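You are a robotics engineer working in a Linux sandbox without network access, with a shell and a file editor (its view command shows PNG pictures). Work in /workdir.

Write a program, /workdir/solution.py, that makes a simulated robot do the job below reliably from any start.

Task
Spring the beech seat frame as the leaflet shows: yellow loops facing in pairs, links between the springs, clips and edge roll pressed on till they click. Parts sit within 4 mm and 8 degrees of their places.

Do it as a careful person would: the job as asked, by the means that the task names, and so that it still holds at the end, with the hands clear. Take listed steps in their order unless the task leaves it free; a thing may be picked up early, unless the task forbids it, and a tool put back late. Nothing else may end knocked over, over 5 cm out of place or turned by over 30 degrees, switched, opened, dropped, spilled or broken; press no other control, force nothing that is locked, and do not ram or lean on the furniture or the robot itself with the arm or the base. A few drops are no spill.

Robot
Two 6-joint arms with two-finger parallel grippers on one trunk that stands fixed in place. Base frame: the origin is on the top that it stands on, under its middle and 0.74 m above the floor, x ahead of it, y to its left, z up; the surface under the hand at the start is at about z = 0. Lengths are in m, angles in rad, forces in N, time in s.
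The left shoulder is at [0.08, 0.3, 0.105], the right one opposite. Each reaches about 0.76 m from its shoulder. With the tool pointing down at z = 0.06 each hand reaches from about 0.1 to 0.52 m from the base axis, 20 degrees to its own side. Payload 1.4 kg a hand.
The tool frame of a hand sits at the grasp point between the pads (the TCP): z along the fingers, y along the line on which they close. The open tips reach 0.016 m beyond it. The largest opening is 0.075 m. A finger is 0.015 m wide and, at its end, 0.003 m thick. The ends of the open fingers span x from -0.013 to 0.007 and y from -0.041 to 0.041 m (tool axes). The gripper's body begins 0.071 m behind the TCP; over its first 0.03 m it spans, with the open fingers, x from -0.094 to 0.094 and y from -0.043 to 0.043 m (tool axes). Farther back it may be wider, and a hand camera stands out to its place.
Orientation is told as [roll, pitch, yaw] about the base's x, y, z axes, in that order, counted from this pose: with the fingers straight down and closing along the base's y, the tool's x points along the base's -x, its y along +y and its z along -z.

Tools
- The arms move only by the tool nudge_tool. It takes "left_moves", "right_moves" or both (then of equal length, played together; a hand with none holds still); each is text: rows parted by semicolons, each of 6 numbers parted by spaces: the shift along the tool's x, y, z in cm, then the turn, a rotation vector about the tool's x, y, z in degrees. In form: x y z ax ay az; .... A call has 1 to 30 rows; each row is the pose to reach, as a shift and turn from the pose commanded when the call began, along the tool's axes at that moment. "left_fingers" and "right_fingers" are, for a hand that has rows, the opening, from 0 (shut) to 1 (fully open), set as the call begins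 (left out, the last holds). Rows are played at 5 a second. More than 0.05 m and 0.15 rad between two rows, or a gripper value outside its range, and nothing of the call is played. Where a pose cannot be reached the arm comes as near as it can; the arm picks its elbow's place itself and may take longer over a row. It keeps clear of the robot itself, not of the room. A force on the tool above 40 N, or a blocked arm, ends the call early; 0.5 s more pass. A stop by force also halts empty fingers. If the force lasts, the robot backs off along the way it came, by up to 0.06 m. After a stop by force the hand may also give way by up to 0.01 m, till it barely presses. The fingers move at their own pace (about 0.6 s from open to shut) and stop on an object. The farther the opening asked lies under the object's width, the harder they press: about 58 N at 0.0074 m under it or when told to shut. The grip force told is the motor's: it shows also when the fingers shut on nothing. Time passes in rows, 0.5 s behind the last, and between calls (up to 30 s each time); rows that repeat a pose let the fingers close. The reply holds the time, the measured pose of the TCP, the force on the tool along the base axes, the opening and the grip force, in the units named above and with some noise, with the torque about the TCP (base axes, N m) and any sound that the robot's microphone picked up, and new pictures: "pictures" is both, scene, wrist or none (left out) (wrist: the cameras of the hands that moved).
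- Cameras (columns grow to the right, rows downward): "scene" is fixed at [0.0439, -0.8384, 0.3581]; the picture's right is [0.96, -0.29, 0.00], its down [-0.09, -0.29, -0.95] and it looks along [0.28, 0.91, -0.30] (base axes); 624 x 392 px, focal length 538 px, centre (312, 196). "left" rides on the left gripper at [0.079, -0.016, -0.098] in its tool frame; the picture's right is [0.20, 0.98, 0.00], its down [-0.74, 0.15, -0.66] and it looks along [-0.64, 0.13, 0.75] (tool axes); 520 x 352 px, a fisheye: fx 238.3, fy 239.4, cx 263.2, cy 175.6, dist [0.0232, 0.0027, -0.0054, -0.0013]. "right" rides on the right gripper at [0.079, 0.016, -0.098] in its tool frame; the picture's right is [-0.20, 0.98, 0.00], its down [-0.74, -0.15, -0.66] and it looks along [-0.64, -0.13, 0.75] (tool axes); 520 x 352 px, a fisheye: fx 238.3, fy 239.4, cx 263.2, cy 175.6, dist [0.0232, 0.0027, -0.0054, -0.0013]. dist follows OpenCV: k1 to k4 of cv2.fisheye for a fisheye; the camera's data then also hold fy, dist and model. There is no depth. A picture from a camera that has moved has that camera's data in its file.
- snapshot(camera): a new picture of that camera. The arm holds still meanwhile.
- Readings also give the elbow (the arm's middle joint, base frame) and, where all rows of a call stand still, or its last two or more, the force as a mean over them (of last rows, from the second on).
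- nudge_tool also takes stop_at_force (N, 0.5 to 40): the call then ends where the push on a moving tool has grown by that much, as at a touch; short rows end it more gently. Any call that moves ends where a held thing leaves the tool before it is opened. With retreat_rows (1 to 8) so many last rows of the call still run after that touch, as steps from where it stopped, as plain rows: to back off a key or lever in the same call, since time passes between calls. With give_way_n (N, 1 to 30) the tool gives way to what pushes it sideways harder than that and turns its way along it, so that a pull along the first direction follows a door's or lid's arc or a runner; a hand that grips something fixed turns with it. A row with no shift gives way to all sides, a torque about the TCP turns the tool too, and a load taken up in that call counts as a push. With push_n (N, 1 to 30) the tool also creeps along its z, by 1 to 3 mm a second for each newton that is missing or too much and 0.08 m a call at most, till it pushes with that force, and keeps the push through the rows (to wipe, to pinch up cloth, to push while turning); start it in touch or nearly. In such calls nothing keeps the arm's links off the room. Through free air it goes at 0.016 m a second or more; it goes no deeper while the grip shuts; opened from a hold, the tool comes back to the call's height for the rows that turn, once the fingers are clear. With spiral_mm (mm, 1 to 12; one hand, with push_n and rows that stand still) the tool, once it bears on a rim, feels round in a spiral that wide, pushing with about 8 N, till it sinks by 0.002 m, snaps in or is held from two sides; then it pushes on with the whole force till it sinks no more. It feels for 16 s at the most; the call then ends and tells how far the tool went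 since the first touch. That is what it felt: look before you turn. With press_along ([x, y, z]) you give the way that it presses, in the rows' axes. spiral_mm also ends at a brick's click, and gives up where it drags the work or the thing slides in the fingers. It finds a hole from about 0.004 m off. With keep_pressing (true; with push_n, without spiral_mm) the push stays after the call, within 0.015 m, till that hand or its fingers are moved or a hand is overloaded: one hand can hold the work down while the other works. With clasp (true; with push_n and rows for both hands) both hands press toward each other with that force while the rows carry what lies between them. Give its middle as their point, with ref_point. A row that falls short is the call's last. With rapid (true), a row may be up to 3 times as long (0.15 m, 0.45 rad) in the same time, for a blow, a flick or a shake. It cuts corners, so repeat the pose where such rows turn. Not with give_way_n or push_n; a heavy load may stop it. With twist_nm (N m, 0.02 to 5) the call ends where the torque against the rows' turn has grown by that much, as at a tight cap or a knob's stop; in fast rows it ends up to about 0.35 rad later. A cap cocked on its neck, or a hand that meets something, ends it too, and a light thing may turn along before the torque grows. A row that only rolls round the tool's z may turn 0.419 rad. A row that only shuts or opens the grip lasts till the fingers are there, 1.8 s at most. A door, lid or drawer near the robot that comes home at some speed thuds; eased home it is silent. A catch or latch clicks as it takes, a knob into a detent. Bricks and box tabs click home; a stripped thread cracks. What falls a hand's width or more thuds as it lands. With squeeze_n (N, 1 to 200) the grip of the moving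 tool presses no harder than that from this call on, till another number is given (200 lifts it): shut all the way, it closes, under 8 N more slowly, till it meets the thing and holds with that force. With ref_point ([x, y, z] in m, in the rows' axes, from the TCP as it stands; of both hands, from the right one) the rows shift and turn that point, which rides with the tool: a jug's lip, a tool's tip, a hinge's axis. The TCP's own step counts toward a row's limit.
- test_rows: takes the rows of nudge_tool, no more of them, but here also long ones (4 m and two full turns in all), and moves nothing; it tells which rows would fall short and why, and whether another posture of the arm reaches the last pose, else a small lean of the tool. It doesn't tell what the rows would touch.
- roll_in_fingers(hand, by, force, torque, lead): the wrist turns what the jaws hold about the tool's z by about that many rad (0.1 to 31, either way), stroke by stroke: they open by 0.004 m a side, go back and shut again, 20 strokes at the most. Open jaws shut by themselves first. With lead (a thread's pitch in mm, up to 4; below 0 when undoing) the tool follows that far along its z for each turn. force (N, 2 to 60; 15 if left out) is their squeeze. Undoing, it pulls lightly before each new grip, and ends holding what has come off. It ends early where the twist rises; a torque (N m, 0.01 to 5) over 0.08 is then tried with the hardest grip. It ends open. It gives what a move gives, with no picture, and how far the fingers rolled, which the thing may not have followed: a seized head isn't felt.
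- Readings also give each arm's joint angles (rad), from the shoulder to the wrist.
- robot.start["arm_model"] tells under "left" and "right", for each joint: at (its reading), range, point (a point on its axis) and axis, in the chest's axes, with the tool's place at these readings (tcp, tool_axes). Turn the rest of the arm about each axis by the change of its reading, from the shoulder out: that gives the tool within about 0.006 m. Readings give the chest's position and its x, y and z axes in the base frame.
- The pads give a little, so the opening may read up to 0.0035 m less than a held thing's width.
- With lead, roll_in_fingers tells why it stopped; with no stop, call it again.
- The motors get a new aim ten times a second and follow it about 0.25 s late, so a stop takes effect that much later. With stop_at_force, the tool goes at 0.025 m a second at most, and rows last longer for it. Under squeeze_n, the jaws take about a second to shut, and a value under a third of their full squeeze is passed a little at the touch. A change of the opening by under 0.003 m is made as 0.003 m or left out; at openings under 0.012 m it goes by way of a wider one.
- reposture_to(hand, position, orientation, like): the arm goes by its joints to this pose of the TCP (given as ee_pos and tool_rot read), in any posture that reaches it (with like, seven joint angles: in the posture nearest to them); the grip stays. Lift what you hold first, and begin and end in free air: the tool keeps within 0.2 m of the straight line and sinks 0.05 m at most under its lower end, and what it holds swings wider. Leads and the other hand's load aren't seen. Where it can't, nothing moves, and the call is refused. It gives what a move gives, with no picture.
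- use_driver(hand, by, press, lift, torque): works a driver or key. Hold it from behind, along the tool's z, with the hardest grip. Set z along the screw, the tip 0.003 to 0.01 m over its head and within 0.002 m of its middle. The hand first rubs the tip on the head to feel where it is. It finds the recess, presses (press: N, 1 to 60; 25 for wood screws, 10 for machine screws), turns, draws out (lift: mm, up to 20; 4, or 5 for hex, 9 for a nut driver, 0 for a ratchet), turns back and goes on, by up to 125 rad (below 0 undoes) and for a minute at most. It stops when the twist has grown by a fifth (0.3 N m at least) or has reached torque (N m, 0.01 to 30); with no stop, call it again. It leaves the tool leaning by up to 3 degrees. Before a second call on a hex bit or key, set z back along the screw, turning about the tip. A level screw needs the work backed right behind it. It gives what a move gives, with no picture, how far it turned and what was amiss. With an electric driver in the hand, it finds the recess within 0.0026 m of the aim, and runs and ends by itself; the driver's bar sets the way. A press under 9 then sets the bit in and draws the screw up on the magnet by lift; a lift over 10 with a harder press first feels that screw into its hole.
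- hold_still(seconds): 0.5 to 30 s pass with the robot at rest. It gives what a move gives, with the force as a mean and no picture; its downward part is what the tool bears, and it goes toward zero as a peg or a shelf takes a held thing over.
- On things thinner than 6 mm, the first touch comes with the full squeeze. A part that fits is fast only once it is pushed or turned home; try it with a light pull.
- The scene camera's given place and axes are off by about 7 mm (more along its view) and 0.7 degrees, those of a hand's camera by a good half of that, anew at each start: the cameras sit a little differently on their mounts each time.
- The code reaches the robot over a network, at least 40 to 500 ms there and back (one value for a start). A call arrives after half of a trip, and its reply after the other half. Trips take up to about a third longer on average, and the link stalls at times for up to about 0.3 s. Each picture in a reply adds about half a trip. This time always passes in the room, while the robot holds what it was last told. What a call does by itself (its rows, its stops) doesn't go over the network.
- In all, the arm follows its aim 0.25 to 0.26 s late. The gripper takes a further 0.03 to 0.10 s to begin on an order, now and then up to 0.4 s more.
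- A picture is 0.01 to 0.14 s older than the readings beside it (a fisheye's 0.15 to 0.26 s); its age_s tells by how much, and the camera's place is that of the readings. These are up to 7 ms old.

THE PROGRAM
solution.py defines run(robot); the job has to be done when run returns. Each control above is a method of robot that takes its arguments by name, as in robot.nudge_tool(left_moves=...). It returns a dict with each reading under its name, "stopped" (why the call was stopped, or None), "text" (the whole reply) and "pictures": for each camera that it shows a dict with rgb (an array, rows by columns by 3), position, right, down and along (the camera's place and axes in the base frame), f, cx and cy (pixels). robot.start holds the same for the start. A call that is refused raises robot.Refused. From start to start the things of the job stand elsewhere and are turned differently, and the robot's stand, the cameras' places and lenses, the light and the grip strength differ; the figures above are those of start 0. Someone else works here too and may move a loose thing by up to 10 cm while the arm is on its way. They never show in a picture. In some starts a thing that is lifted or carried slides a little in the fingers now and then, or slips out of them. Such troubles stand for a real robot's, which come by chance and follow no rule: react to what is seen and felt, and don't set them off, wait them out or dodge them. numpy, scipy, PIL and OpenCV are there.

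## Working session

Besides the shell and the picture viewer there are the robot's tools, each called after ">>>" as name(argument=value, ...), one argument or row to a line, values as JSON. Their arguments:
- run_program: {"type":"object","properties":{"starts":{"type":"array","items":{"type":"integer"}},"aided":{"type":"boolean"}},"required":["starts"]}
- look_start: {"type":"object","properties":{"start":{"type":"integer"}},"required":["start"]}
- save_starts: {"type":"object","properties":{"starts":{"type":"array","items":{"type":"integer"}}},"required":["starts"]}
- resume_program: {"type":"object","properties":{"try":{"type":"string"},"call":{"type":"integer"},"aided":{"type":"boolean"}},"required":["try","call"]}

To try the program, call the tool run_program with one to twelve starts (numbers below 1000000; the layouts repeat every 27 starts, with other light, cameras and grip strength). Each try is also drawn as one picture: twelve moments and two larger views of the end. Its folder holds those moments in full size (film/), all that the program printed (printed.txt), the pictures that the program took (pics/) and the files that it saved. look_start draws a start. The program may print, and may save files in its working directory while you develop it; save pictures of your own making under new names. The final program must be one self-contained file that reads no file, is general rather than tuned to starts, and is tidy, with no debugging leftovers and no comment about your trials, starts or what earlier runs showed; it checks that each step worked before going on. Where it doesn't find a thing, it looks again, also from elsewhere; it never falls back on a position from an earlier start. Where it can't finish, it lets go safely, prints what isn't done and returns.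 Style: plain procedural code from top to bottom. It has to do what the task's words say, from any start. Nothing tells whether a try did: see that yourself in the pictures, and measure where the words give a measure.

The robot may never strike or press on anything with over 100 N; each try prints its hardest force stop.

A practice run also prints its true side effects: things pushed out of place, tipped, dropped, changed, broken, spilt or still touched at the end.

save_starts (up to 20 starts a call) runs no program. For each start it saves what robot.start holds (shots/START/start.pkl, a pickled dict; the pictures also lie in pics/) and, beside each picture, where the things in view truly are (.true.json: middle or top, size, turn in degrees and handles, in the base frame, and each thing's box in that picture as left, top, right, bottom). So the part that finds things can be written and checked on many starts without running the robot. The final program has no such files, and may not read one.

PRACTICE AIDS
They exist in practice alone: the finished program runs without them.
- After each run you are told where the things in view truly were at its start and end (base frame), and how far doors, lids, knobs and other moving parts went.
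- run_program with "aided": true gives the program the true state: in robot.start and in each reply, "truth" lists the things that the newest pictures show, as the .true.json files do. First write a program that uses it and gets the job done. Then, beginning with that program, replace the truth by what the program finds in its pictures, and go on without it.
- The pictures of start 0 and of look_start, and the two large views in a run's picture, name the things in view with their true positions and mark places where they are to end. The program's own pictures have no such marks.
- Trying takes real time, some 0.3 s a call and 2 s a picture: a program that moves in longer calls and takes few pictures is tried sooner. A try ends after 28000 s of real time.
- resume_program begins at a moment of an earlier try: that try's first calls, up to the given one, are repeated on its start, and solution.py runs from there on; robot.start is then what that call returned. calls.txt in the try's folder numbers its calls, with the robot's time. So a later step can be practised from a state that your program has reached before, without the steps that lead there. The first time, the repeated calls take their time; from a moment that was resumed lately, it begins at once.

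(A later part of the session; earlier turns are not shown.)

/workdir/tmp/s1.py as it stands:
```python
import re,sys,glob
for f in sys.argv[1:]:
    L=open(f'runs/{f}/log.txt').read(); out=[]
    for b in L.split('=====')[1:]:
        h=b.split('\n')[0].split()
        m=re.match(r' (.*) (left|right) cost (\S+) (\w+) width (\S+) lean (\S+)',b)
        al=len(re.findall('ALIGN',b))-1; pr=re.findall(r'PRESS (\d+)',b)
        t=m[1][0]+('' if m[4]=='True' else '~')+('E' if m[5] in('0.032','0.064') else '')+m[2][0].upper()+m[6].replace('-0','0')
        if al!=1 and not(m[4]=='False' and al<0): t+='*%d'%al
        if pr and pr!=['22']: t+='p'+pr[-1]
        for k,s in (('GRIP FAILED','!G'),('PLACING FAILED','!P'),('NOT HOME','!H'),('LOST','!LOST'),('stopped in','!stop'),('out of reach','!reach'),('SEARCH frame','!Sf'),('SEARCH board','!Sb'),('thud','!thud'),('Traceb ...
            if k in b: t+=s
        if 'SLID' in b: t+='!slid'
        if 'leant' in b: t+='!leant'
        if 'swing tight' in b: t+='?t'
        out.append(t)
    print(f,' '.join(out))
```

View /workdir/runs/044_start5045/film.png

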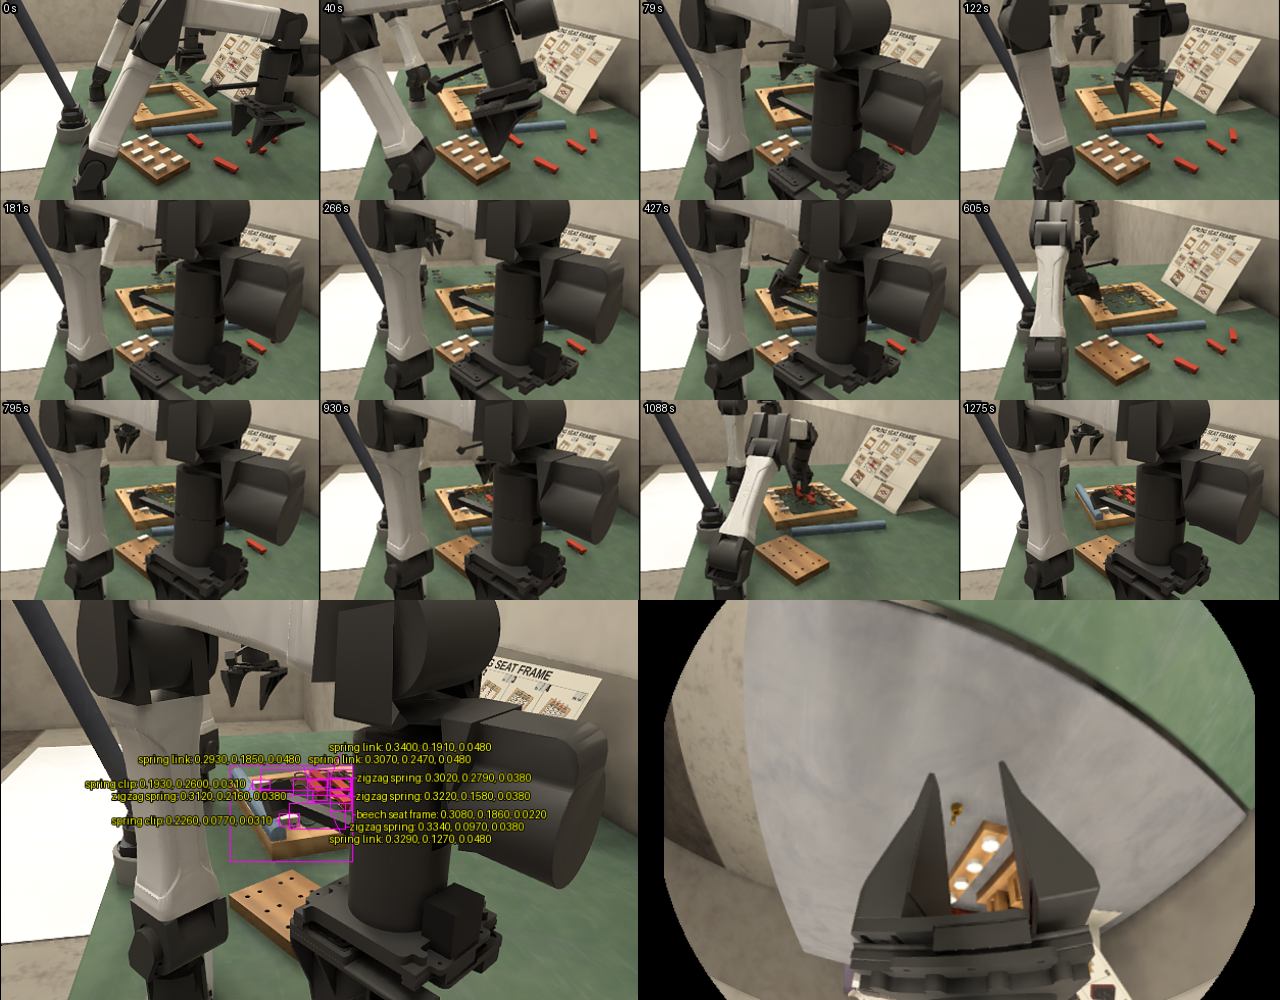

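>>> run_program(
  starts=[109,111,114,117,126,115,135,112,137,129,136,141],
)

```text
start 109: the program ran to its end; ended at 1436 s after 512 calls; force stops 0; side effects: none; picture: runs/045_start109/film.png
truly, at the start (base frame, m): beech seat frame middle [0.319, 0.194, 0.022], turned 0.0 degrees; zigzag spring middle [0.142, 0.558, 0.01], turned -28.0 degrees; zigzag spring middle [0.318, 0.569, 0.01], turned -30.0 degrees; zigzag spring middle [0.435, 0.607, 0.01], turned 0.0 degrees; zigzag spring middle [0.557, 0.591, 0.01], turned -5.0 degrees; spring link middle [0.427, -0.071, 0.01], turned 103.0 degrees; spring link middle [0.443, -0.211, 0.01], turned -123.0 degrees; spring link middle [0.566, -0.114, 0.01], turned 27.0 degrees; spring link middle [0.489, -0.097, 0.01], turned -86.0 degrees; spring clip middle [0.209, -0.061, 0.019], turned -79.0 degrees; spring clip middle [0.218, -0.106, 0.019], turned -79.0 degrees; spring clip middle [0.227, -0.151, 0.019], turned -79.0 degrees; spring clip middle [0.236, -0.196, 0.019], turned -79.0 degrees; spring clip middle [0.264, -0.05, 0.019], turned -79.0 degrees; spring clip middle [0.273, -0.095, 0.019], turned -79.0 degrees; spring clip middle [0.282, -0.14, 0.019], turned -79.0 degrees
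truly, at the end (base frame, m): beech seat frame middle [0.37, 0.197, 0.022], turned -1.0 degrees; zigzag spring middle [0.277, 0.208, 0.038], turned -1.0 degrees; zigzag spring middle [0.401, 0.206, 0.038], turned -1.0 degrees; zigzag spring middle [0.463, 0.205, 0.038], turned 179.0 degrees; zigzag spring middle [0.339, 0.208, 0.038], turned 179.0 degrees; spring link middle [0.432, 0.205, 0.048], turned 179.0 degrees; spring link middle [0.37, 0.182, 0.048], turned 179.0 degrees; spring link middle [0.371, 0.231, 0.048], turned 179.0 degrees; spring link middle [0.308, 0.208, 0.048], turned 180.0 degrees; spring clip middle [0.337, 0.097, 0.031], turned 179.0 degrees; spring clip middle [0.403, 0.317, 0.031], turned 179.0 degrees; spring clip middle [0.461, 0.095, 0.031], turned -1.0 degrees; spring clip middle [0.399, 0.096, 0.031], turned -1.0 degrees; spring clip middle [0.279, 0.319, 0.031], turned 179.0 degrees; spring clip middle [0.341, 0.318, 0.031], turned 179.0 degrees; spring clip middle [0.465, 0.316, 0.031], turned -1.0 degrees

start 111: the program ran to its end; ended at 1048 s after 411 calls; force stops 0; side effects: none; picture: runs/045_start111/film.png
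truly, at the start (base frame, m): beech seat frame middle [0.345, 0.027, 0.022], turned -91.0 degrees; zigzag spring middle [0.153, 0.339, 0.01], turned 0.0 degrees; zigzag spring middle [0.299, 0.374, 0.01], turned 12.0 degrees; zigzag spring middle [0.397, 0.348, 0.01], turned -5.0 degrees; zigzag spring middle [0.498, 0.416, 0.01], turned 8.0 degrees; spring link middle [0.367, -0.301, 0.01], turned 156.0 degrees; spring link middle [0.555, -0.373, 0.01], turned -88.0 degrees; spring link middle [0.596, -0.237, 0.01], turned -85.0 degrees; spring link middle [0.493, -0.283, 0.01], turned -68.0 degrees; spring clip middle [0.208, -0.269, 0.019], turned -111.0 degrees; spring clip middle [0.192, -0.312, 0.019], turned -111.0 degrees; spring clip middle [0.176, -0.355, 0.019], turned -111.0 degrees; spring clip middle [0.159, -0.398, 0.019], turned -111.0 degrees; spring clip middle [0.261, -0.289, 0.019], turned -111.0 degrees; spring clip middle [0.244, -0.332, 0.019], turned -111.0 degrees; spring clip middle [0.228, -0.375, 0.019], turned -111.0 degrees
truly, at the end (base frame, m): beech seat frame middle [0.345, 0.027, 0.022], turned -91.0 degrees; zigzag spring middle [0.355, 0.058, 0.038], turned 89.0 degrees; zigzag spring middle [0.355, -0.003, 0.038], turned -91.0 degrees; zigzag spring middle [0.356, 0.118, 0.038], turned -91.0 degrees; zigzag spring middle [0.354, -0.065, 0.038], turned 89.0 degrees; spring link middle [0.355, 0.09, 0.048], turned -91.0 degrees; spring link middle [0.33, 0.027, 0.048], turned 89.0 degrees; spring link middle [0.379, 0.027, 0.048], turned -91.0 degrees; spring link middle [0.354, -0.034, 0.048], turned 90.0 degrees; spring clip middle [0.466, 0.119, 0.031], turned -91.0 degrees; spring clip middle [0.244, -0.003, 0.031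], turned 89.0 degrees; spring clip middle [0.245, 0.059, 0.031], turned 89.0 degrees; spring clip middle [0.464, -0.067, 0.031], turned -91.0 degrees; spring clip middle [0.243, -0.065, 0.031], turned -90.0 degrees; spring clip middle [0.465, 0.057, 0.031], turned -90.0 degrees; spring clip middle [0.245, 0.121, 0.031], turned 89.0 degrees

start 114: the program ran to its end; ended at 1100 s after 421 calls; force stops 0; side effects: none; picture: runs/045_start114/film.png
truly, at the start (base frame, m): beech seat frame middle [0.286, 0.267, 0.022], turned -88.0 degrees; zigzag spring middle [0.167, 0.593, 0.01], turned 12.0 degrees; zigzag spring middle [0.268, 0.588, 0.01], turned 7.0 degrees; zigzag spring middle [0.36, 0.574, 0.01], turned 3.0 degrees; zigzag spring middle [0.444, 0.567, 0.01], turned -1.0 degrees; spring link middle [0.346, -0.059, 0.01], turned -113.0 degrees; spring link middle [0.336, -0.204, 0.01], turned -102.0 degrees; spring link middle [0.563, -0.067, 0.01], turned 40.0 degrees; spring link middle [0.44, -0.122, 0.01], turned -133.0 degrees; spring clip middle [0.19, -0.049, 0.019], turned -113.0 degrees; spring clip middle [0.172, -0.091, 0.019], turned -113.0 degrees; spring clip middle [0.154, -0.133, 0.019], turned -113.0 degrees; spring clip middle [0.136, -0.176, 0.019], turned -113.0 degrees; spring clip middle [0.242, -0.071, 0.019], turned -113.0 degrees; spring clip middle [0.223, -0.113, 0.019], turned -113.0 degrees; spring clip middle [0.205, -0.156, 0.019], turned -113.0 degrees
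truly, at the end (base frame, m): beech seat frame middle [0.317, 0.235, 0.022], turned -94.0 degrees; zigzag spring middle [0.335, 0.325, 0.038], turned -94.0 degrees; zigzag spring middle [0.324, 0.205, 0.038], turned -95.0 degrees; zigzag spring middle [0.32, 0.143, 0.038], turned 86.0 degrees; zigzag spring middle [0.329, 0.265, 0.038], turned 86.0 degrees; spring link middle [0.333, 0.295, 0.048], turned 86.0 degrees; spring link middle [0.321, 0.174, 0.048], turned -95.0 degrees; spring link middle [0.301, 0.238, 0.048], turned -94.0 degrees; spring link middle [0.351, 0.234, 0.048], turned -94.0 degrees; spring clip middle [0.223, 0.335, 0.031], turned 86.0 degrees; spring clip middle [0.211, 0.149, 0.031], turned -94.0 degrees; spring clip middle [0.219, 0.273, 0.031], turned -94.0 degrees; spring clip middle [0.443, 0.32, 0.031], turned -94.0 degrees; spring clip middle [0.215, 0.211, 0.031], turned -95.0 degrees; spring clip middle [0.439, 0.258, 0.031], turned -94.0 degrees; spring clip middle [0.435, 0.196, 0.031], turned -94.0 degrees

start 117: the program ran to its end; ended at 871 s after 358 calls; force stops 0; side effects: none; picture: runs/045_start117/film.png
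truly, at the start (base frame, m): beech seat frame middle [0.39, -0.184, 0.022], turned 95.0 degrees; zigzag spring middle [0.141, 0.053, 0.01], turned 24.0 degrees; zigzag spring middle [0.269, 0.174, 0.01], turned 0.0 degrees; zigzag spring middle [0.337, 0.129, 0.01], turned 0.0 degrees; zigzag spring middle [0.449, 0.168, 0.01], turned 16.0 degrees; spring link middle [0.402, -0.487, 0.01], turned -118.0 degrees; spring link middle [0.4, -0.632, 0.01], turned -80.0 degrees; spring link middle [0.479, -0.486, 0.01], turned -85.0 degrees; spring link middle [0.553, -0.509, 0.01], turned -60.0 degrees; spring clip middle [0.279, -0.474, 0.019], turned -117.0 degrees; spring clip middle [0.258, -0.515, 0.019], turned -117.0 degrees; spring clip middle [0.237, -0.556, 0.019], turned -117.0 degrees; spring clip middle [0.216, -0.597, 0.019], turned -117.0 degrees; spring clip middle [0.329, -0.499, 0.019], turned -117.0 degrees; spring clip middle [0.308, -0.54, 0.019], turned -117.0 degrees; spring clip middle [0.287, -0.581, 0.019], turned -117.0 degrees
truly, at the end (base frame, m): beech seat frame middle [0.383, -0.184, 0.022], turned 93.0 degrees; zigzag spring middle [0.378, -0.277, 0.038], turned 94.0 degrees; zigzag spring middle [0.371, -0.155, 0.038], turned 94.0 degrees; zigzag spring middle [0.375, -0.216, 0.038], turned -86.0 degrees; zigzag spring middle [0.368, -0.092, 0.038], turned -87.0 degrees; spring link middle [0.377, -0.246, 0.048], turned 94.0 degrees; spring link middle [0.369, -0.124, 0.048], turned 94.0 degrees; spring link middle [0.348, -0.187, 0.048], turned 93.0 degrees; spring link middle [0.396, -0.184, 0.048], turned 94.0 degrees; spring clip middle [0.257, -0.099, 0.031], turned -86.0 degrees; spring clip middle [0.261, -0.161, 0.031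], turned -86.0 degrees; spring clip middle [0.265, -0.223, 0.031], turned -86.0 degrees; spring clip middle [0.269, -0.285, 0.031], turned -86.0 degrees; edge roll middle [0.518, -0.176, 0.045], turned -86.0 degrees; clip block middle [0.272, -0.548, 0.01], turned -117.0 degrees

start 126: the program ran to its end; ended at 956 s after 359 calls; force stops 0; side effects: none; picture: runs/045_start126/film.png
truly, at the start (base frame, m): beech seat frame middle [0.336, 0.138, 0.022], turned -91.0 degrees; zigzag spring middle [0.269, 0.482, 0.01], turned -4.0 degrees; zigzag spring middle [0.349, 0.482, 0.01], turned 0.0 degrees; zigzag spring middle [0.433, 0.451, 0.01], turned 0.0 degrees; zigzag spring middle [0.507, 0.444, 0.01], turned -5.0 degrees; spring link middle [0.409, -0.17, 0.01], turned -76.0 degrees; spring link middle [0.567, -0.238, 0.01], turned -82.0 degrees; spring link middle [0.535, -0.105, 0.01], turned 72.0 degrees; spring link middle [0.437, -0.337, 0.01], turned -80.0 degrees; spring clip middle [0.193, -0.172, 0.019], turned -66.0 degrees; spring clip middle [0.212, -0.214, 0.019], turned -66.0 degrees; spring clip middle [0.231, -0.256, 0.019], turned -66.0 degrees; spring clip middle [0.25, -0.298, 0.019], turned -66.0 degrees; spring clip middle [0.245, -0.149, 0.019], turned -66.0 degrees; spring clip middle [0.263, -0.191, 0.019], turned -66.0 degrees; spring clip middle [0.282, -0.233, 0.019], turned -66.0 degrees
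truly, at the end (base frame, m): beech seat frame middle [0.336, 0.138, 0.022], turned -91.0 degrees; zigzag spring middle [0.347, 0.23, 0.038], turned -91.0 degrees; zigzag spring middle [0.345, 0.107, 0.038], turned -91.0 degrees; zigzag spring middle [0.347, 0.167, 0.038], turned 89.0 degrees; zigzag spring middle [0.345, 0.045, 0.038], turned 89.0 degrees; spring link middle [0.347, 0.198, 0.048], turned -90.0 degrees; spring link middle [0.321, 0.138, 0.048], turned -91.0 degrees; spring link middle [0.37, 0.135, 0.048], turned 89.0 degrees; spring link middle [0.344, 0.076, 0.048], turned 90.0 degrees; spring clip middle [0.237, 0.232, 0.031], turned -91.0 degrees; spring clip middle [0.456, 0.105, 0.031], turned -91.0 degrees; spring clip middle [0.235, 0.108, 0.031], turned 89.0 degrees; spring clip middle [0.236, 0.17, 0.031], turned 89.0 degrees; spring clip middle [0.457, 0.229, 0.031], turned -91.0 degrees; spring clip middle [0.457, 0.167, 0.031], turned -92.0 degrees; spring clip middle [0.455, 0.043, 0.031], turned -91.0 degrees

start 115: the program ran to its end; ended at 1079 s after 400 calls; force stops 0; side effects: none; picture: runs/045_start115/film.png
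truly, at the start (base frame, m): beech seat frame middle [0.367, 0.252, 0.022], turned -93.0 degrees; zigzag spring middle [0.209, 0.589, 0.01], turned 5.0 degrees; zigzag spring middle [0.319, 0.564, 0.01], turned -20.0 degrees; zigzag spring middle [0.432, 0.594, 0.01], turned 2.0 degrees; zigzag spring middle [0.6, 0.654, 0.01], turned 14.0 degrees; spring link middle [0.359, -0.099, 0.01], turned -75.0 degrees; spring link middle [0.531, -0.188, 0.01], turned -94.0 degrees; spring link middle [0.563, -0.05, 0.01], turned 132.0 degrees; spring link middle [0.427, -0.223, 0.01], turned -48.0 degrees; spring clip middle [0.18, -0.079, 0.019], turned -64.0 degrees; spring clip middle [0.2, -0.121, 0.019], turned -64.0 degrees; spring clip middle [0.22, -0.162, 0.019], turned -64.0 degrees; spring clip middle [0.24, -0.203, 0.019], turned -64.0 degrees; spring clip middle [0.231, -0.055, 0.019], turned -64.0 degrees; spring clip middle [0.251, -0.096, 0.019], turned -64.0 degrees; spring clip middle [0.271, -0.138, 0.019], turned -64.0 degrees
truly, at the end (base frame, m): beech seat frame middle [0.367, 0.252, 0.022], turned -93.0 degrees; zigzag spring middle [0.382, 0.343, 0.038], turned -94.0 degrees; zigzag spring middle [0.375, 0.221, 0.038], turned -94.0 degrees; zigzag spring middle [0.378, 0.282, 0.038], turned 86.0 degrees; zigzag spring middle [0.372, 0.16, 0.038], turned 86.0 degrees; spring link middle [0.38, 0.313, 0.048], turned 86.0 degrees; spring link middle [0.373, 0.191, 0.048], turned -93.0 degrees; spring link middle [0.353, 0.253, 0.048], turned 86.0 degrees; spring link middle [0.401, 0.249, 0.048], turned -94.0 degrees; spring clip middle [0.489, 0.276, 0.031], turned 86.0 degrees; spring clip middle [0.485, 0.214, 0.031], turned 86.0 degrees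; spring clip middle [0.273, 0.351, 0.031], turned 86.0 degrees; spring clip middle [0.482, 0.152, 0.031], turned -93.0 degrees; spring clip middle [0.493, 0.338, 0.031], turned 87.0 degrees; spring clip middle [0.265, 0.228, 0.031], turned 86.0 degrees; spring clip middle [0.269, 0.289, 0.031], turned 86.0 degrees

start 135: the program ran to its end; ended at 1095 s after 399 calls; force stops 0; side effects: none; picture: runs/045_start135/film.png
truly, at the start (base frame, m): beech seat frame middle [0.32, 0.131, 0.022], turned 102.0 degrees; zigzag spring middle [0.255, 0.474, 0.01], turned -8.0 degrees; zigzag spring middle [0.339, 0.472, 0.01], turned 0.0 degrees; zigzag spring middle [0.431, 0.491, 0.01], turned -179.0 degrees; zigzag spring middle [0.503, 0.458, 0.01], turned -2.0 degrees; spring link middle [0.356, -0.218, 0.01], turned -91.0 degrees; spring link middle [0.413, -0.17, 0.01], turned -102.0 degrees; spring link middle [0.471, -0.177, 0.01], turned -76.0 degrees; spring link middle [0.548, -0.21, 0.01], turned 174.0 degrees; spring clip middle [0.242, -0.203, 0.019], turned -91.0 degrees; spring clip middle [0.241, -0.249, 0.019], turned -91.0 degrees; spring clip middle [0.24, -0.295, 0.019], turned -91.0 degrees; spring clip middle [0.24, -0.341, 0.019], turned -91.0 degrees; spring clip middle [0.298, -0.204, 0.019], turned -91.0 degrees; spring clip middle [0.297, -0.25, 0.019], turned -91.0 degrees; spring clip middle [0.296, -0.296, 0.019], turned -91.0 degrees
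truly, at the end (base frame, m): beech seat frame middle [0.32, 0.131, 0.022], turned 102.0 degrees; zigzag spring middle [0.304, 0.158, 0.038], turned 101.0 degrees; zigzag spring middle [0.315, 0.099, 0.038], turned -78.0 degrees; zigzag spring middle [0.329, 0.037, 0.038], turned 102.0 degrees; zigzag spring middle [0.291, 0.22, 0.038], turned -78.0 degrees; spring link middle [0.322, 0.068, 0.048], turned -78.0 degrees; spring link middle [0.297, 0.189, 0.048], turned -78.0 degrees; spring link middle [0.286, 0.123, 0.048], turned -78.0 degrees; spring link middle [0.332, 0.133, 0.048], turned -78.0 degrees; spring clip middle [0.412, 0.182, 0.031], turned -79.0 degrees; spring clip middle [0.183, 0.198, 0.031], turned -78.0 degrees; spring clip middle [0.221, 0.016, 0.031], turned -78.0 degrees; spring clip middle [0.196, 0.137, 0.031], turned 102.0 degrees; spring clip middle [0.399, 0.242, 0.031], turned -79.0 degrees; spring clip middle [0.424, 0.121, 0.031], turned -78.0 degrees; spring clip middle [0.208, 0.076, 0.031], turned -78.0 degrees

start 112: the program ran to its end; ended at 1196 s after 461 calls; force stops 0; side effects: none; picture: runs/045_start112/film.png
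truly, at the start (base frame, m): beech seat frame middle [0.393, 0.124, 0.022], turned -3.0 degrees; zigzag spring middle [0.252, 0.439, 0.01], turned -7.0 degrees; zigzag spring middle [0.339, 0.417, 0.01], turned -4.0 degrees; zigzag spring middle [0.421, 0.419, 0.01], turned -2.0 degrees; zigzag spring middle [0.588, 0.502, 0.01], turned 13.0 degrees; spring link middle [0.416, -0.241, 0.01], turned -54.0 degrees; spring link middle [0.399, -0.354, 0.01], turned -122.0 degrees; spring link middle [0.618, -0.207, 0.01], turned 148.0 degrees; spring link middle [0.547, -0.286, 0.01], turned -77.0 degrees; spring clip middle [0.195, -0.245, 0.019], turned -71.0 degrees; spring clip middle [0.21, -0.288, 0.019], turned -71.0 degrees; spring clip middle [0.225, -0.332, 0.019], turned -71.0 degrees; spring clip middle [0.24, -0.375, 0.019], turned -71.0 degrees; spring clip middle [0.248, -0.226, 0.019], turned -71.0 degrees; spring clip middle [0.263, -0.27, 0.019], turned -71.0 degrees; spring clip middle [0.278, -0.313, 0.019], turned -71.0 degrees
truly, at the end (base frame, m): beech seat frame middle [0.393, 0.125, 0.022], turned -3.0 degrees; zigzag spring middle [0.487, 0.13, 0.038], turned 177.0 degrees; zigzag spring middle [0.424, 0.132, 0.038], turned -3.0 degrees; zigzag spring middle [0.303, 0.14, 0.038], turned -3.0 degrees; zigzag spring middle [0.364, 0.136, 0.038], turned 177.0 degrees; spring link middle [0.456, 0.131, 0.048], turned 177.0 degrees; spring link middle [0.335, 0.138, 0.048], turned -3.0 degrees; spring link middle [0.393, 0.111, 0.048], turned 177.0 degrees; spring link middle [0.396, 0.16, 0.048], turned -3.0 degrees; spring clip middle [0.43, 0.243, 0.031], turned -3.0 degrees; spring clip middle [0.368, 0.246, 0.031], turned -3.0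 degrees; spring clip middle [0.481, 0.02, 0.031], turned -3.0 degrees; spring clip middle [0.492, 0.24, 0.031], turned -3.0 degrees; spring clip middle [0.306, 0.249, 0.031], turned -3.0 degrees; spring clip middle [0.419, 0.023, 0.031], turned -2.0 degrees; spring clip middle [0.357, 0.026, 0.031], turned -3.0 degrees

start 137: the program ran to its end; ended at 1030 s after 403 calls; force stops 0; side effects: none; picture: runs/045_start137/film.png
truly, at the start (base frame, m): beech seat frame middle [0.357, 0.053, 0.022], turned -91.0 degrees; zigzag spring middle [0.216, 0.365, 0.01], turned -7.0 degrees; zigzag spring middle [0.303, 0.374, 0.01], turned 2.0 degrees; zigzag spring middle [0.393, 0.375, 0.01], turned -9.0 degrees; zigzag spring middle [0.484, 0.408, 0.01], turned 2.0 degrees; spring link middle [0.399, -0.253, 0.01], turned -60.0 degrees; spring link middle [0.345, -0.4, 0.01], turned 41.0 degrees; spring link middle [0.478, -0.305, 0.01], turned 117.0 degrees; spring link middle [0.542, -0.28, 0.01], turned -53.0 degrees; spring clip middle [0.19, -0.272, 0.019], turned -89.0 degrees; spring clip middle [0.191, -0.318, 0.019], turned -89.0 degrees; spring clip middle [0.192, -0.364, 0.019], turned -89.0 degrees; spring clip middle [0.193, -0.41, 0.019], turned -89.0 degrees; spring clip middle [0.246, -0.271, 0.019], turned -89.0 degrees; spring clip middle [0.247, -0.317, 0.019], turned -89.0 degrees; spring clip middle [0.248, -0.363, 0.019], turned -89.0 degrees
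truly, at the end (base frame, m): beech seat frame middle [0.357, 0.052, 0.022], turned -91.0 degrees; zigzag spring middle [0.368, 0.081, 0.038], turned 89.0 degrees; zigzag spring middle [0.368, 0.144, 0.038], turned -91.0 degrees; zigzag spring middle [0.367, 0.02, 0.038], turned -91.0 degrees; zigzag spring middle [0.365, -0.041, 0.038], turned 89.0 degrees; spring link middle [0.367, -0.011, 0.048], turned 89.0 degrees; spring link middle [0.369, 0.113, 0.048], turned 90.0 degrees; spring link middle [0.344, 0.05, 0.048], turned -91.0 degrees; spring link middle [0.391, 0.049, 0.048], turned 89.0 degrees; spring clip middle [0.476, -0.042, 0.031], turned 89.0 degrees; spring clip middle [0.478, 0.082, 0.031], turned 89.0 degrees; spring clip middle [0.257, 0.085, 0.031], turned 89.0 degrees; spring clip middle [0.258, 0.147, 0.031], turned 89.0 degrees; spring clip middle [0.478, 0.144, 0.031], turned -91.0 degrees; spring clip middle [0.256, 0.023, 0.031], turned -91.0 degrees; spring clip middle [0.477, 0.02, 0.031], turned -91.0 degrees

start 129: the program ran to its end; ended at 1012 s after 402 calls; force stops 0; side effects: none; picture: runs/045_start129/film.png
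truly, at the start (base frame, m): beech seat frame middle [0.339, 0.043, 0.022], turned -77.0 degrees; zigzag spring middle [0.156, 0.362, 0.01], turned -178.0 degrees; zigzag spring middle [0.273, 0.368, 0.01], turned 7.0 degrees; zigzag spring middle [0.39, 0.377, 0.01], turned -1.0 degrees; zigzag spring middle [0.515, 0.407, 0.01], turned -171.0 degrees; spring link middle [0.542, -0.26, 0.01], turned -72.0 degrees; spring link middle [0.364, -0.274, 0.01], turned 52.0 degrees; spring link middle [0.467, -0.257, 0.01], turned -74.0 degrees; spring link middle [0.486, -0.372, 0.01], turned -124.0 degrees; spring clip middle [0.18, -0.255, 0.019], turned -79.0 degrees; spring clip middle [0.188, -0.3, 0.019], turned -79.0 degrees; spring clip middle [0.197, -0.346, 0.019], turned -79.0 degrees; spring clip middle [0.205, -0.391, 0.019], turned -79.0 degrees; spring clip middle [0.235, -0.245, 0.019], turned -79.0 degrees; spring clip middle [0.243, -0.29, 0.019], turned -79.0 degrees; spring clip middle [0.252, -0.335, 0.019], turned -79.0 degrees
truly, at the end (base frame, m): beech seat frame middle [0.339, 0.043, 0.022], turned -77.0 degrees; zigzag spring middle [0.369, -0.045, 0.038], turned 103.0 degrees; zigzag spring middle [0.354, 0.015, 0.038], turned -77.0 degrees; zigzag spring middle [0.328, 0.136, 0.038], turned -77.0 degrees; zigzag spring middle [0.341, 0.075, 0.038], turned 103.0 degrees; spring link middle [0.371, 0.051, 0.048], turned 103.0 degrees; spring link middle [0.333, 0.105, 0.048], turned 103.0 degrees; spring link middle [0.323, 0.039, 0.048], turned 103.0 degrees; spring link middle [0.361, -0.014, 0.048], turned -77.0 degrees; spring clip middle [0.436, 0.161, 0.031], turned 103.0 degrees; spring clip middle [0.449, 0.1, 0.031], turned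 102.0 degrees; spring clip middle [0.477, -0.021, 0.031], turned -77.0 degrees; spring clip middle [0.234, 0.051, 0.031], turned -77.0 degrees; spring clip middle [0.262, -0.069, 0.031], turned -77.0 degrees; spring clip middle [0.221, 0.112, 0.031], turned 103.0 degrees; spring clip middle [0.248, -0.009, 0.031], turned -77.0 degrees

start 136: the program ran to its end; ended at 1439 s after 533 calls; force stops 0; side effects: none; picture: runs/045_start136/film.png
truly, at the start (base frame, m): beech seat frame middle [0.319, 0.194, 0.022], turned 0.0 degrees; zigzag spring middle [0.142, 0.558, 0.01], turned -28.0 degrees; zigzag spring middle [0.318, 0.569, 0.01], turned -30.0 degrees; zigzag spring middle [0.435, 0.607, 0.01], turned 0.0 degrees; zigzag spring middle [0.557, 0.591, 0.01], turned -5.0 degrees; spring link middle [0.427, -0.071, 0.01], turned 103.0 degrees; spring link middle [0.443, -0.211, 0.01], turned -123.0 degrees; spring link middle [0.566, -0.114, 0.01], turned 27.0 degrees; spring link middle [0.489, -0.097, 0.01], turned -86.0 degrees; spring clip middle [0.209, -0.061, 0.019], turned -79.0 degrees; spring clip middle [0.218, -0.106, 0.019], turned -79.0 degrees; spring clip middle [0.227, -0.151, 0.019], turned -79.0 degrees; spring clip middle [0.236, -0.196, 0.019], turned -79.0 degrees; spring clip middle [0.264, -0.05, 0.019], turned -79.0 degrees; spring clip middle [0.273, -0.095, 0.019], turned -79.0 degrees; spring clip middle [0.282, -0.14, 0.019], turned -79.0 degrees
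truly, at the end (base frame, m): beech seat frame middle [0.319, 0.194, 0.022], turned 0.0 degrees; zigzag spring middle [0.225, 0.204, 0.038], turned 0.0 degrees; zigzag spring middle [0.349, 0.204, 0.038], turned 0.0 degrees; zigzag spring middle [0.287, 0.203, 0.038], turned 180.0 degrees; zigzag spring middle [0.411, 0.204, 0.038], turned 180.0 degrees; spring link middle [0.38, 0.204, 0.048], turned -180.0 degrees; spring link middle [0.318, 0.179, 0.048], turned -180.0 degrees; spring link middle [0.256, 0.203, 0.048], turned -180.0 degrees; spring clip middle [0.412, 0.314, 0.031], turned -180.0 degrees; spring clip middle [0.226, 0.315, 0.031], turned -180.0 degrees; spring clip middle [0.349, 0.094, 0.031], turned -1.0 degrees; spring clip middle [0.287, 0.094, 0.031], turned -1.0 degrees; spring clip middle [0.411, 0.093, 0.031], turned -179.0 degrees; spring clip middle [0.35, 0.314, 0.031], turned 180.0 degrees; spring clip middle [0.288, 0.315, 0.031], turned -180.0 degrees; spring clip middle [0.225, 0.094, 0.031], turned -1.0 degrees
Not done: the link at x = 0.000, y = 0.025 on the frame.
Not done: the edge roll at x = 0.000, y = -0.146 on the frame.

start 141: the program ran to its end; ended at 1223 s after 411 calls; force stops 0; side effects: none; picture: runs/045_start141/film.png
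truly, at the start (base frame, m): beech seat frame middle [0.286, 0.267, 0.022], turned -88.0 degrees; zigzag spring middle [0.167, 0.593, 0.01], turned 12.0 degrees; zigzag spring middle [0.268, 0.588, 0.01], turned 7.0 degrees; zigzag spring middle [0.36, 0.574, 0.01], turned 3.0 degrees; zigzag spring middle [0.444, 0.567, 0.01], turned -1.0 degrees; spring link middle [0.346, -0.059, 0.01], turned -113.0 degrees; spring link middle [0.336, -0.204, 0.01], turned -102.0 degrees; spring link middle [0.563, -0.067, 0.01], turned 40.0 degrees; spring link middle [0.44, -0.122, 0.01], turned -133.0 degrees; spring clip middle [0.19, -0.049, 0.019], turned -113.0 degrees; spring clip middle [0.172, -0.091, 0.019], turned -113.0 degrees; spring clip middle [0.154, -0.133, 0.019], turned -113.0 degrees; spring clip middle [0.136, -0.176, 0.019], turned -113.0 degrees; spring clip middle [0.242, -0.071, 0.019], turned -113.0 degrees; spring clip middle [0.223, -0.113, 0.019], turned -113.0 degrees; spring clip middle [0.205, -0.156, 0.019], turned -113.0 degrees
truly, at the end (base frame, m): beech seat frame middle [0.3, 0.265, 0.022], turned -86.0 degrees; zigzag spring middle [0.302, 0.359, 0.038], turned -85.0 degrees; zigzag spring middle [0.312, 0.235, 0.038], turned -86.0 degrees; zigzag spring middle [0.317, 0.173, 0.038], turned 94.0 degrees; zigzag spring middle [0.307, 0.297, 0.038], turned 94.0 degrees; spring link middle [0.304, 0.328, 0.048], turned -85.0 degrees; spring link middle [0.315, 0.203, 0.048], turned -85.0 degrees; spring link middle [0.285, 0.263, 0.048], turned -85.0 degrees; spring link middle [0.334, 0.268, 0.048], turned 94.0 degrees; spring clip middle [0.193, 0.35, 0.031], turned 95.0 degrees; spring clip middle [0.417, 0.305, 0.031], turned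 -85.0 degrees; spring clip middle [0.413, 0.366, 0.031], turned -85.0 degrees; spring clip middle [0.202, 0.226, 0.031], turned -86.0 degrees; spring clip middle [0.207, 0.165, 0.031], turned -85.0 degrees; spring clip middle [0.422, 0.243, 0.031], turned -85.0 degrees; spring clip middle [0.198, 0.288, 0.031], turned -86.0 degrees
```

```bash
cd /workdir; python3 tmp/s1.py $(ls runs | grep ^045); for r in runs/045*; do echo -n "$r $(grep -o snap $r/log.txt | wc -l) $(grep -o -w pop $r/log.txt | wc -l); "; done; echo; grep -n -E "=====|STUCK|SEARCH|sure|found|DRAW|FAILED|FALLEN" runs/045_start136/log.txt | grep -v -E "clip|spring" | cut -c1-150
```

```text
045_start109 sL0 sL0 s~L35 sL0 s~L15 sL5?t cEL15?t cEL15 cR20*-1!G?t cEL25?t cR15*-1!G?t cR15*2 cL-5*-1!G?t cL5?t cL-5 cL0 cL0?t l~R-10 lL5*-1!G?t lL20*-1!G?t lL20*-1!G?t lL20*-1!G?t lEL25*-1!G?t l~R-5 lL0*-1!G?t lL0 lL5 l~R0!G?t l~R20!G l~R0!G l~ER5 lL0?t l~R25?t lL5?t eL5
045_start111 sL10!slid sL0 sL-40*6!P sL5*2 s~L10 sL15 cEL40*2 cR-35*2 cER-25*2 cR-35*2 cER30!reach cER20*2!reach cR-10 cR0 lR20 lR5 lER20 lR15 eR0p29
045_start112 sL5 sL0 s~L30 sL0 s~L0 sL10 c~ER0*2 cL0 c~ER-25*2 cL0 c~R5 cL0 cEL30 cER25!reach cR15 cR10 cR5 l~R0 lL10 lR-15 l~R-10 lL5*-1!G?t lL25 lR35 eR10p29
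045_start114 sL0*2 sL0 sL0 sL10?t cL-25*-1!G!reach?t c~EL20 cL-25 cEL0 cER40!stop?t cL25?t cL15 cL10 cL5 cL5*2?t lR35 lL10?t l~R25!G?t l~R25 lL-10*2?t l~R5?t lL10?t eL0
045_start115 sL0 sL0 s~L45 sL0 sL15?t cEL25?t cER20?t cEL15?t cEL15 cL10 cL0 cL10 cL10?t lR40 lL15?t l~ER30?t lL0?t l~R0?t lL0?t eL5p29
045_start117 sR-15?t sR-15 sR25 sL20 cR20 cR15 cR15*3 cR15 cR0 cR0 cR0 cR0 lR15 lR0 lR30 lR15 eR-20p29
045_start126 sL0 sL0 s~L15 sL5 sL5 cEL25 cEL25 cR25 cER20 cEL15 cEL15 cR-10 cR5 lR40 lR15 lER35 lR30 eL5
045_start129 sL10 sL0 s~L-35 sL15 sL15 c~R-35 cL10 c~R-35*4 cL15 cER-20 cR25 cER10 cR0 cR-5*2 cR0 lR20 lR10 lR20 lR10 eR0p29
045_start135 sL-25 sL5 sL10 sL0 cEL35*-1!G c~R5 cL5 cEL30*2 cEL25 cER25*4 cR30 cER15*2 cR10 cR5 lR35 lR20 lR25 lR30 e~R15 eL10p29
045_start136 sL0*-1!P sL0*-1!P sL-20 sL0 s~L15 sL0 s~L35 sL5?t cL-10?t cR20*2?t cR15*3 cR10*3 cL-5*5?t cL-5 cL5*3 cL0?t l~R0 lL0*-1!G!reach?t l~R-10?t lL0?t lL20 l~R25?t lL0?t
045_start137 sL10 sL0 s~L5 sL15 sL-20 c~R-25*2 cL15 c~R0 cL10 cER-15*2 cR30 cR-10*2 cER10 cR5*2 cR0 lR30 lR15 lR25 lR15 eR10p29
045_start141 sL0 sL0 sL0*2 sL10?t cL-25*-1!G!reach?t c~EL20 cL-25 cEL20!reach cEL0 cL15 cL10 cL10 cL5 cL5?t lR35 lL10?t l~R25?t lL5?t l~R5?t lL5?t eR20p29!reach?t
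runs/045_start109 9 0; runs/045_start111 9 0; runs/045_start112 9 0; runs/045_start114 9 0; runs/045_start115 9 0; runs/045_start117 9 0; runs/045_start126 9 0; runs/045_start129 9 0; runs/045_start135 9 0; runs/045_start136 8 0; runs/045_start137 9 0; runs/045_start141 9 0; 
26:[37]   found link [ 0.446 -0.204 -2.127] 0.98
27:[37]   found link [ 0.565 -0.106  0.48 ] 0.94
28:[37]   found link [ 0.429 -0.064  1.815] 0.89
29:[37]   found link [ 0.485 -0.094  1.64 ] 0.77
30:[37]   found edge roll [0.391 0.021 0.016] 0.84
31:[37]   found board [ 0.251 -0.12  -2.928]
78:[94] PLACING FAILED
114:[149] PLACING FAILED
341:[416]   sure link [ 0.428 -0.058  1.822] 7 1.0 1.0
342:[416]   sure link [ 0.448 -0.197  1.034] 7 0.99 1.0
343:[416]   sure link [ 0.49  -0.082 -1.473] 14 0.97 0.98
344:[416]   sure link [ 0.567 -0.097  0.499] 9 0.91 0.98
345:[416] ===== link right cost 2.5 False width 0.018 lean -0 at [ 0. -0.] [ 0.448 -0.197 -2.108] [-0.062  0.   ] 
350:[426] ===== link left cost 0.0 True width 0.018 lean -0 at [-0.  0.] [ 0.14  -0.026 -1.671] [-0.062  0.   ] 
353:[432] GRIP FAILED
358:[441]   sure link [ 0.427 -0.057  1.845] 1 0.69 0.98
359:[441] SEARCH link [ 0.1405 -0.0259] False
362:[444]   found link [ 0.079 -0.039  1.411] 0.93
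363:[444]   sure link [ 0.079 -0.039  1.411] 0 0.93 0.93
364:[444] ===== link right cost 2.8 False width 0.018 lean -10 at [ 0. -0.] [ 0.49  -0.082  1.669] [-0.062  0.   ] 
370:[457] ===== link left cost 0.0 True width 0.018 lean -0 at [-0.  0.] [ 0.175  0.    -2.795] [-0.062  0.   ] 
385:[475] ===== link left cost 0.7 True width 0.018 lean 20 at [ 0. -0.] [ 0.427 -0.057  1.845] [0.062 0.   ] 
404:[494] ===== link right cost 3.7 False width 0.018 lean 25 at [-0.  0.] [ 0.567 -0.097  0.499] [ 0.     -0.0245] 
411:[506] ===== link left cost 0.1 True width 0.018 lean -0 at [ 0. -0.] [ 0.101 -0.138  0.04 ] [ 0.     -0.0245] 
428:[523] STUCK
430:[529]   sure link [ 0.079 -0.037 -1.734] 2 0.97 0.98
431:[529] DRAW FRAME 100.0 left 100.0 [-0.0235  0.0324]
432:[529] STUCK
433:[531]   sure link [ 0.079 -0.037 -1.741] 1 0.97 0.98
434:[531] DRAW FRAME 100.0 left 100.0 [-0.0235  0.0324]
435:[531] STUCK
```

```bash
cd /workdir && cat tmp/lg.sh; W=170 sh tmp/lg.sh 045_start136 416 445; echo; W=170 sh tmp/lg.sh 045_start109 330 440 | grep -v -E "learn|held|ALIGN|CENTRE"
```

```text
#!/bin/sh
# compact log: lg.sh RUN [from] [to]
awk -v a=${2:-0} -v b=${3:-9999} '{n=substr($1,2)+0} n>=a && n<=b' runs/$1/log.txt | grep -v -E "learn .* chi [0-9]\.[0-9] share (0\.[89]|1)" | sed -E 's/ +/ /g; s/\[ /[/g; s/ \]/]/g' | cut -c1-${W:-130}
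[416] sure link [0.428 -0.058 1.822] 7 1.0 1.0
[416] sure link [0.448 -0.197 1.034] 7 0.99 1.0
[416] sure link [0.49 -0.082 -1.473] 14 0.97 0.98
[416] sure link [0.567 -0.097 0.499] 9 0.91 0.98
[416] ===== link right cost 2.5 False width 0.018 lean -0 at [0. -0.] [0.448 -0.197 -2.108] [-0.062 0.] 
[418] track link 0.99 90 2
[418] tumbled? -0.11
[420] GRIP link right off [0.5 1.7 1.6 -4.8 3.2 -1.7] width 0.0168
[423] held (0.98, 53, [0.8, 0.1, -0.0, -1.0, 2.4, -0.4])
[426] ===== link left cost 0.0 True width 0.018 lean -0 at [-0. 0.] [0.14 -0.026 -1.671] [-0.062 0.] 
[426] swing tight [7.7 21.4 13.2 7.3 20. 11.8 6.5 16.2 7.]
[432] track link 0.0 0 0
[432] GRIP FAILED
[433] swing tight [14.3 29.9 14.9 13.5 25.9 13.9 12.3 24.5 13.2]
[435] TEXT ["right hand out of reach, approached as far as the arm can: row 15 (row 15: the arm would meet the robot's body; short by 0.015 m and 0.035 rad)"] None
[436] swing tight [24.7 22. 22.3 23.7 19.7 24.1 20.3 24.1 20.5]
[440] RSS ['229136', '166368']
[441] sure link [0.427 -0.057 1.845] 1 0.69 0.98
[441] SEARCH link [0.1405 -0.0259] False
[441] swing tight [28.2 25.4 25.8 26.3 24.2 26.4 22.3 24.4 22.6]
[443] TEXT ["right hand out of reach, approached as far as the arm can: row 9 (row 9: the arm would meet the robot's body; short by 0.013 m and 0.035 rad)"] None
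[444] found link [0.079 -0.039 1.411] 0.93
[444] sure link [0.079 -0.039 1.411] 0 0.93 0.93
[444] ===== link right cost 2.8 False width 0.018 lean -10 at [0. -0.] [0.49 -0.082 1.669] [-0.062 0.] 
[444] swing tight [10.7 7. 13.5 11. 5.2 13.7 8.6 8.7 13.1]

[332] track link 0.11 10 8
[332] GRIP FAILED
[334] swing tight [6.6 20.7 3.5 6.1 19.3 3.2 5.7 15.2 3.2]
[337] sure link [0.425 -0.057 1.837] 3 0.99 1.0
[337] sure link [0.563 -0.095 -2.65] 2 0.81 0.97
[337] ===== link left cost 1.7 True width 0.018 lean 20 at [-0. 0.] [0.425 -0.057 -1.305] [0.062 0.] 
[337] swing tight [7.9 22.1 4.7 7.3 20.5 4.3 6.8 16.6 4.3]
[341] track link 0.15 14 8
[341] GRIP FAILED
[343] swing tight [6.5 20.6 3.3 6.1 19.3 3.1 5.6 15.2 3.2]
[345] sure link [0.426 -0.059 1.833] 2 0.97 0.98
[345] sure link [0.563 -0.097 -2.664] 3 0.77 0.92
[345] ===== link left cost 2.7 True width 0.018 lean 20 at [-0. 0.] [0.426 -0.059 -1.308] [0.062 0.] 
[345] swing tight [7.9 22.1 4.8 7.3 20.7 4.3 6.8 16.6 4.3]
[349] track link 0.1 9 6
[349] GRIP FAILED
[351] swing tight [6.6 20.8 3.4 6.1 19.6 3.1 5.6 15.4 3.1]
[353] sure link [0.425 -0.058 -1.307] 1 0.96 0.97
[353] sure link [0.563 -0.096 -2.652] 1 0.8 0.95
[353] ===== link left cost 2.8 True width 0.064 lean 25 at [-0. -0.] [0.425 -0.058 -1.307] [0.062 0.] 
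[353] swing tight [7.9 22.1 4.8 7.3 20.6 4.3 6.8 16.6 4.3]
[357] track link 0.13 12 7
[357] GRIP FAILED
[358] swing tight [6.5 20.5 3.2 6.1 19.6 2.9 5.6 15.4 3.]
[360] sure link [0.426 -0.059 1.827] 1 0.99 1.0
[360] sure link [0.563 -0.097 0.485] 1 0.79 0.95
[360] ===== link right cost 2.6 False width 0.018 lean -5 at [-0. 0.] [0.426 -0.059 -1.315] [0.062 0.] 
[360] RSS ['233556', '133852']
[362] track link 0.64 64 5
[362] tumbled? 0.02
[364] GRIP link right off [0.3 -0.4 0.8 0.5 -1.7 1.3] width 0.0169
[365] swing 2
[370] ===== link left cost 0.5 True width 0.018 lean -0 at [-0. 0.] [0.128 0.128 -0.33] [0.062 0.] 
[370] swing tight [13.5 23.1 15. 10.5 21.6 14.2 6.4 17.4 11.4]
[376] track link 0.13 11 8
[376] GRIP FAILED
[378] sure link [0.139 0.133 -0.328] 12 0.91 0.96
[378] ===== link left cost 1.5 True width 0.018 lean -0 at [-0. 0.] [0.139 0.133 -0.328] [0.062 0.] 
[380] track link 0.96 89 1
[380] tumbled? -0.08
[382] GRIP link left off [0.2 -0. -0.7 -1. 0.9 3.2] width 0.0169
[391] relocate 0.93 87 [-0.4 -0.1 -0.9 -1.8 6.2 -3.2]
[391] ===== link left cost 0.0 True width 0.018 lean 5 at [0. -0.] [0.138 -0.109 0.764] [-0.062 0.] 
[391] swing 2
[396] track link 0.96 86 4
[398] GRIP link left off [0.8 -1.9 3.5 6.2 6.4 -4.4] width 0.0169
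[399] swing 2
[400] RSS ['233556', '133860']
[408] relocate 0.89 79 [0.3 0.3 -0.2 2.7 1.3 8.2]
[408] FIND frame
[412] relocate 0.93 40 [0.3 -0.5 0.1 -5.2 1.9 4.4]
[412] relocate 0.77 20 [0.6 0.7 -0. 0.7 3.3 -0.3]
[412] ===== link right cost 2.5 False width 0.018 lean -0 at [0. -0.] [0.443 -0.195 -2.099] [0. -0.0245] 
[413] swing tight [10.4 25.1 6.7 9.6 22.9 5.4 8.5 17.8 4.6]
[416] track link 0.15 15 2
[416] GRIP FAILED
[418] sure link [0.443 -0.195 -2.097] 1 0.98 0.98
[418] sure link [0.56 -0.093 -2.64] 4 0.68 0.85
[418] ===== link right cost 3.2 False width 0.018 lean 20 at [0. -0.] [0.443 -0.195 -2.097] [0. -0.0245] 
[420] track link 0.11 11 4
[420] GRIP FAILED
[422] sure link [0.443 -0.196 1.041] 1 0.96 0.97
[422] sure link [0.56 -0.095 -2.651] 1 0.71 0.93
[422] ===== link right cost 3.5 False width 0.018 lean -0 at [0. -0.] [0.443 -0.196 -2.1] [0. -0.0245] 
[424] track link 0.22 22 7
[424] GRIP FAILED
[426] sure link [0.443 -0.196 -2.105] 0 0.99 1.0
[426] sure link [0.56 -0.095 -2.647] 0 0.77 0.97
[426] ===== link right cost 4.2 False width 0.064 lean 5 at [-0. -0.] [0.443 -0.196 -2.105] [0. -0.0245] 
[428] track link 1.0 99 1
[428] tumbled? -0.36
[430] GRIP link right off [-0.6 -0.2 -0.7 0.8 2.2 3.9] width 0.0629
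[431] swing 2
[437] ===== link left cost 0.0 True width 0.018 lean -0 at [0. -0.] [0.155 0.057 1.238] [0. -0.0245] 
[437] swing tight [12.3 25.6 18.1 11.3 23.9 18.1 8.3 18.8 14.4]
[440] RSS ['233556', '134404']
```

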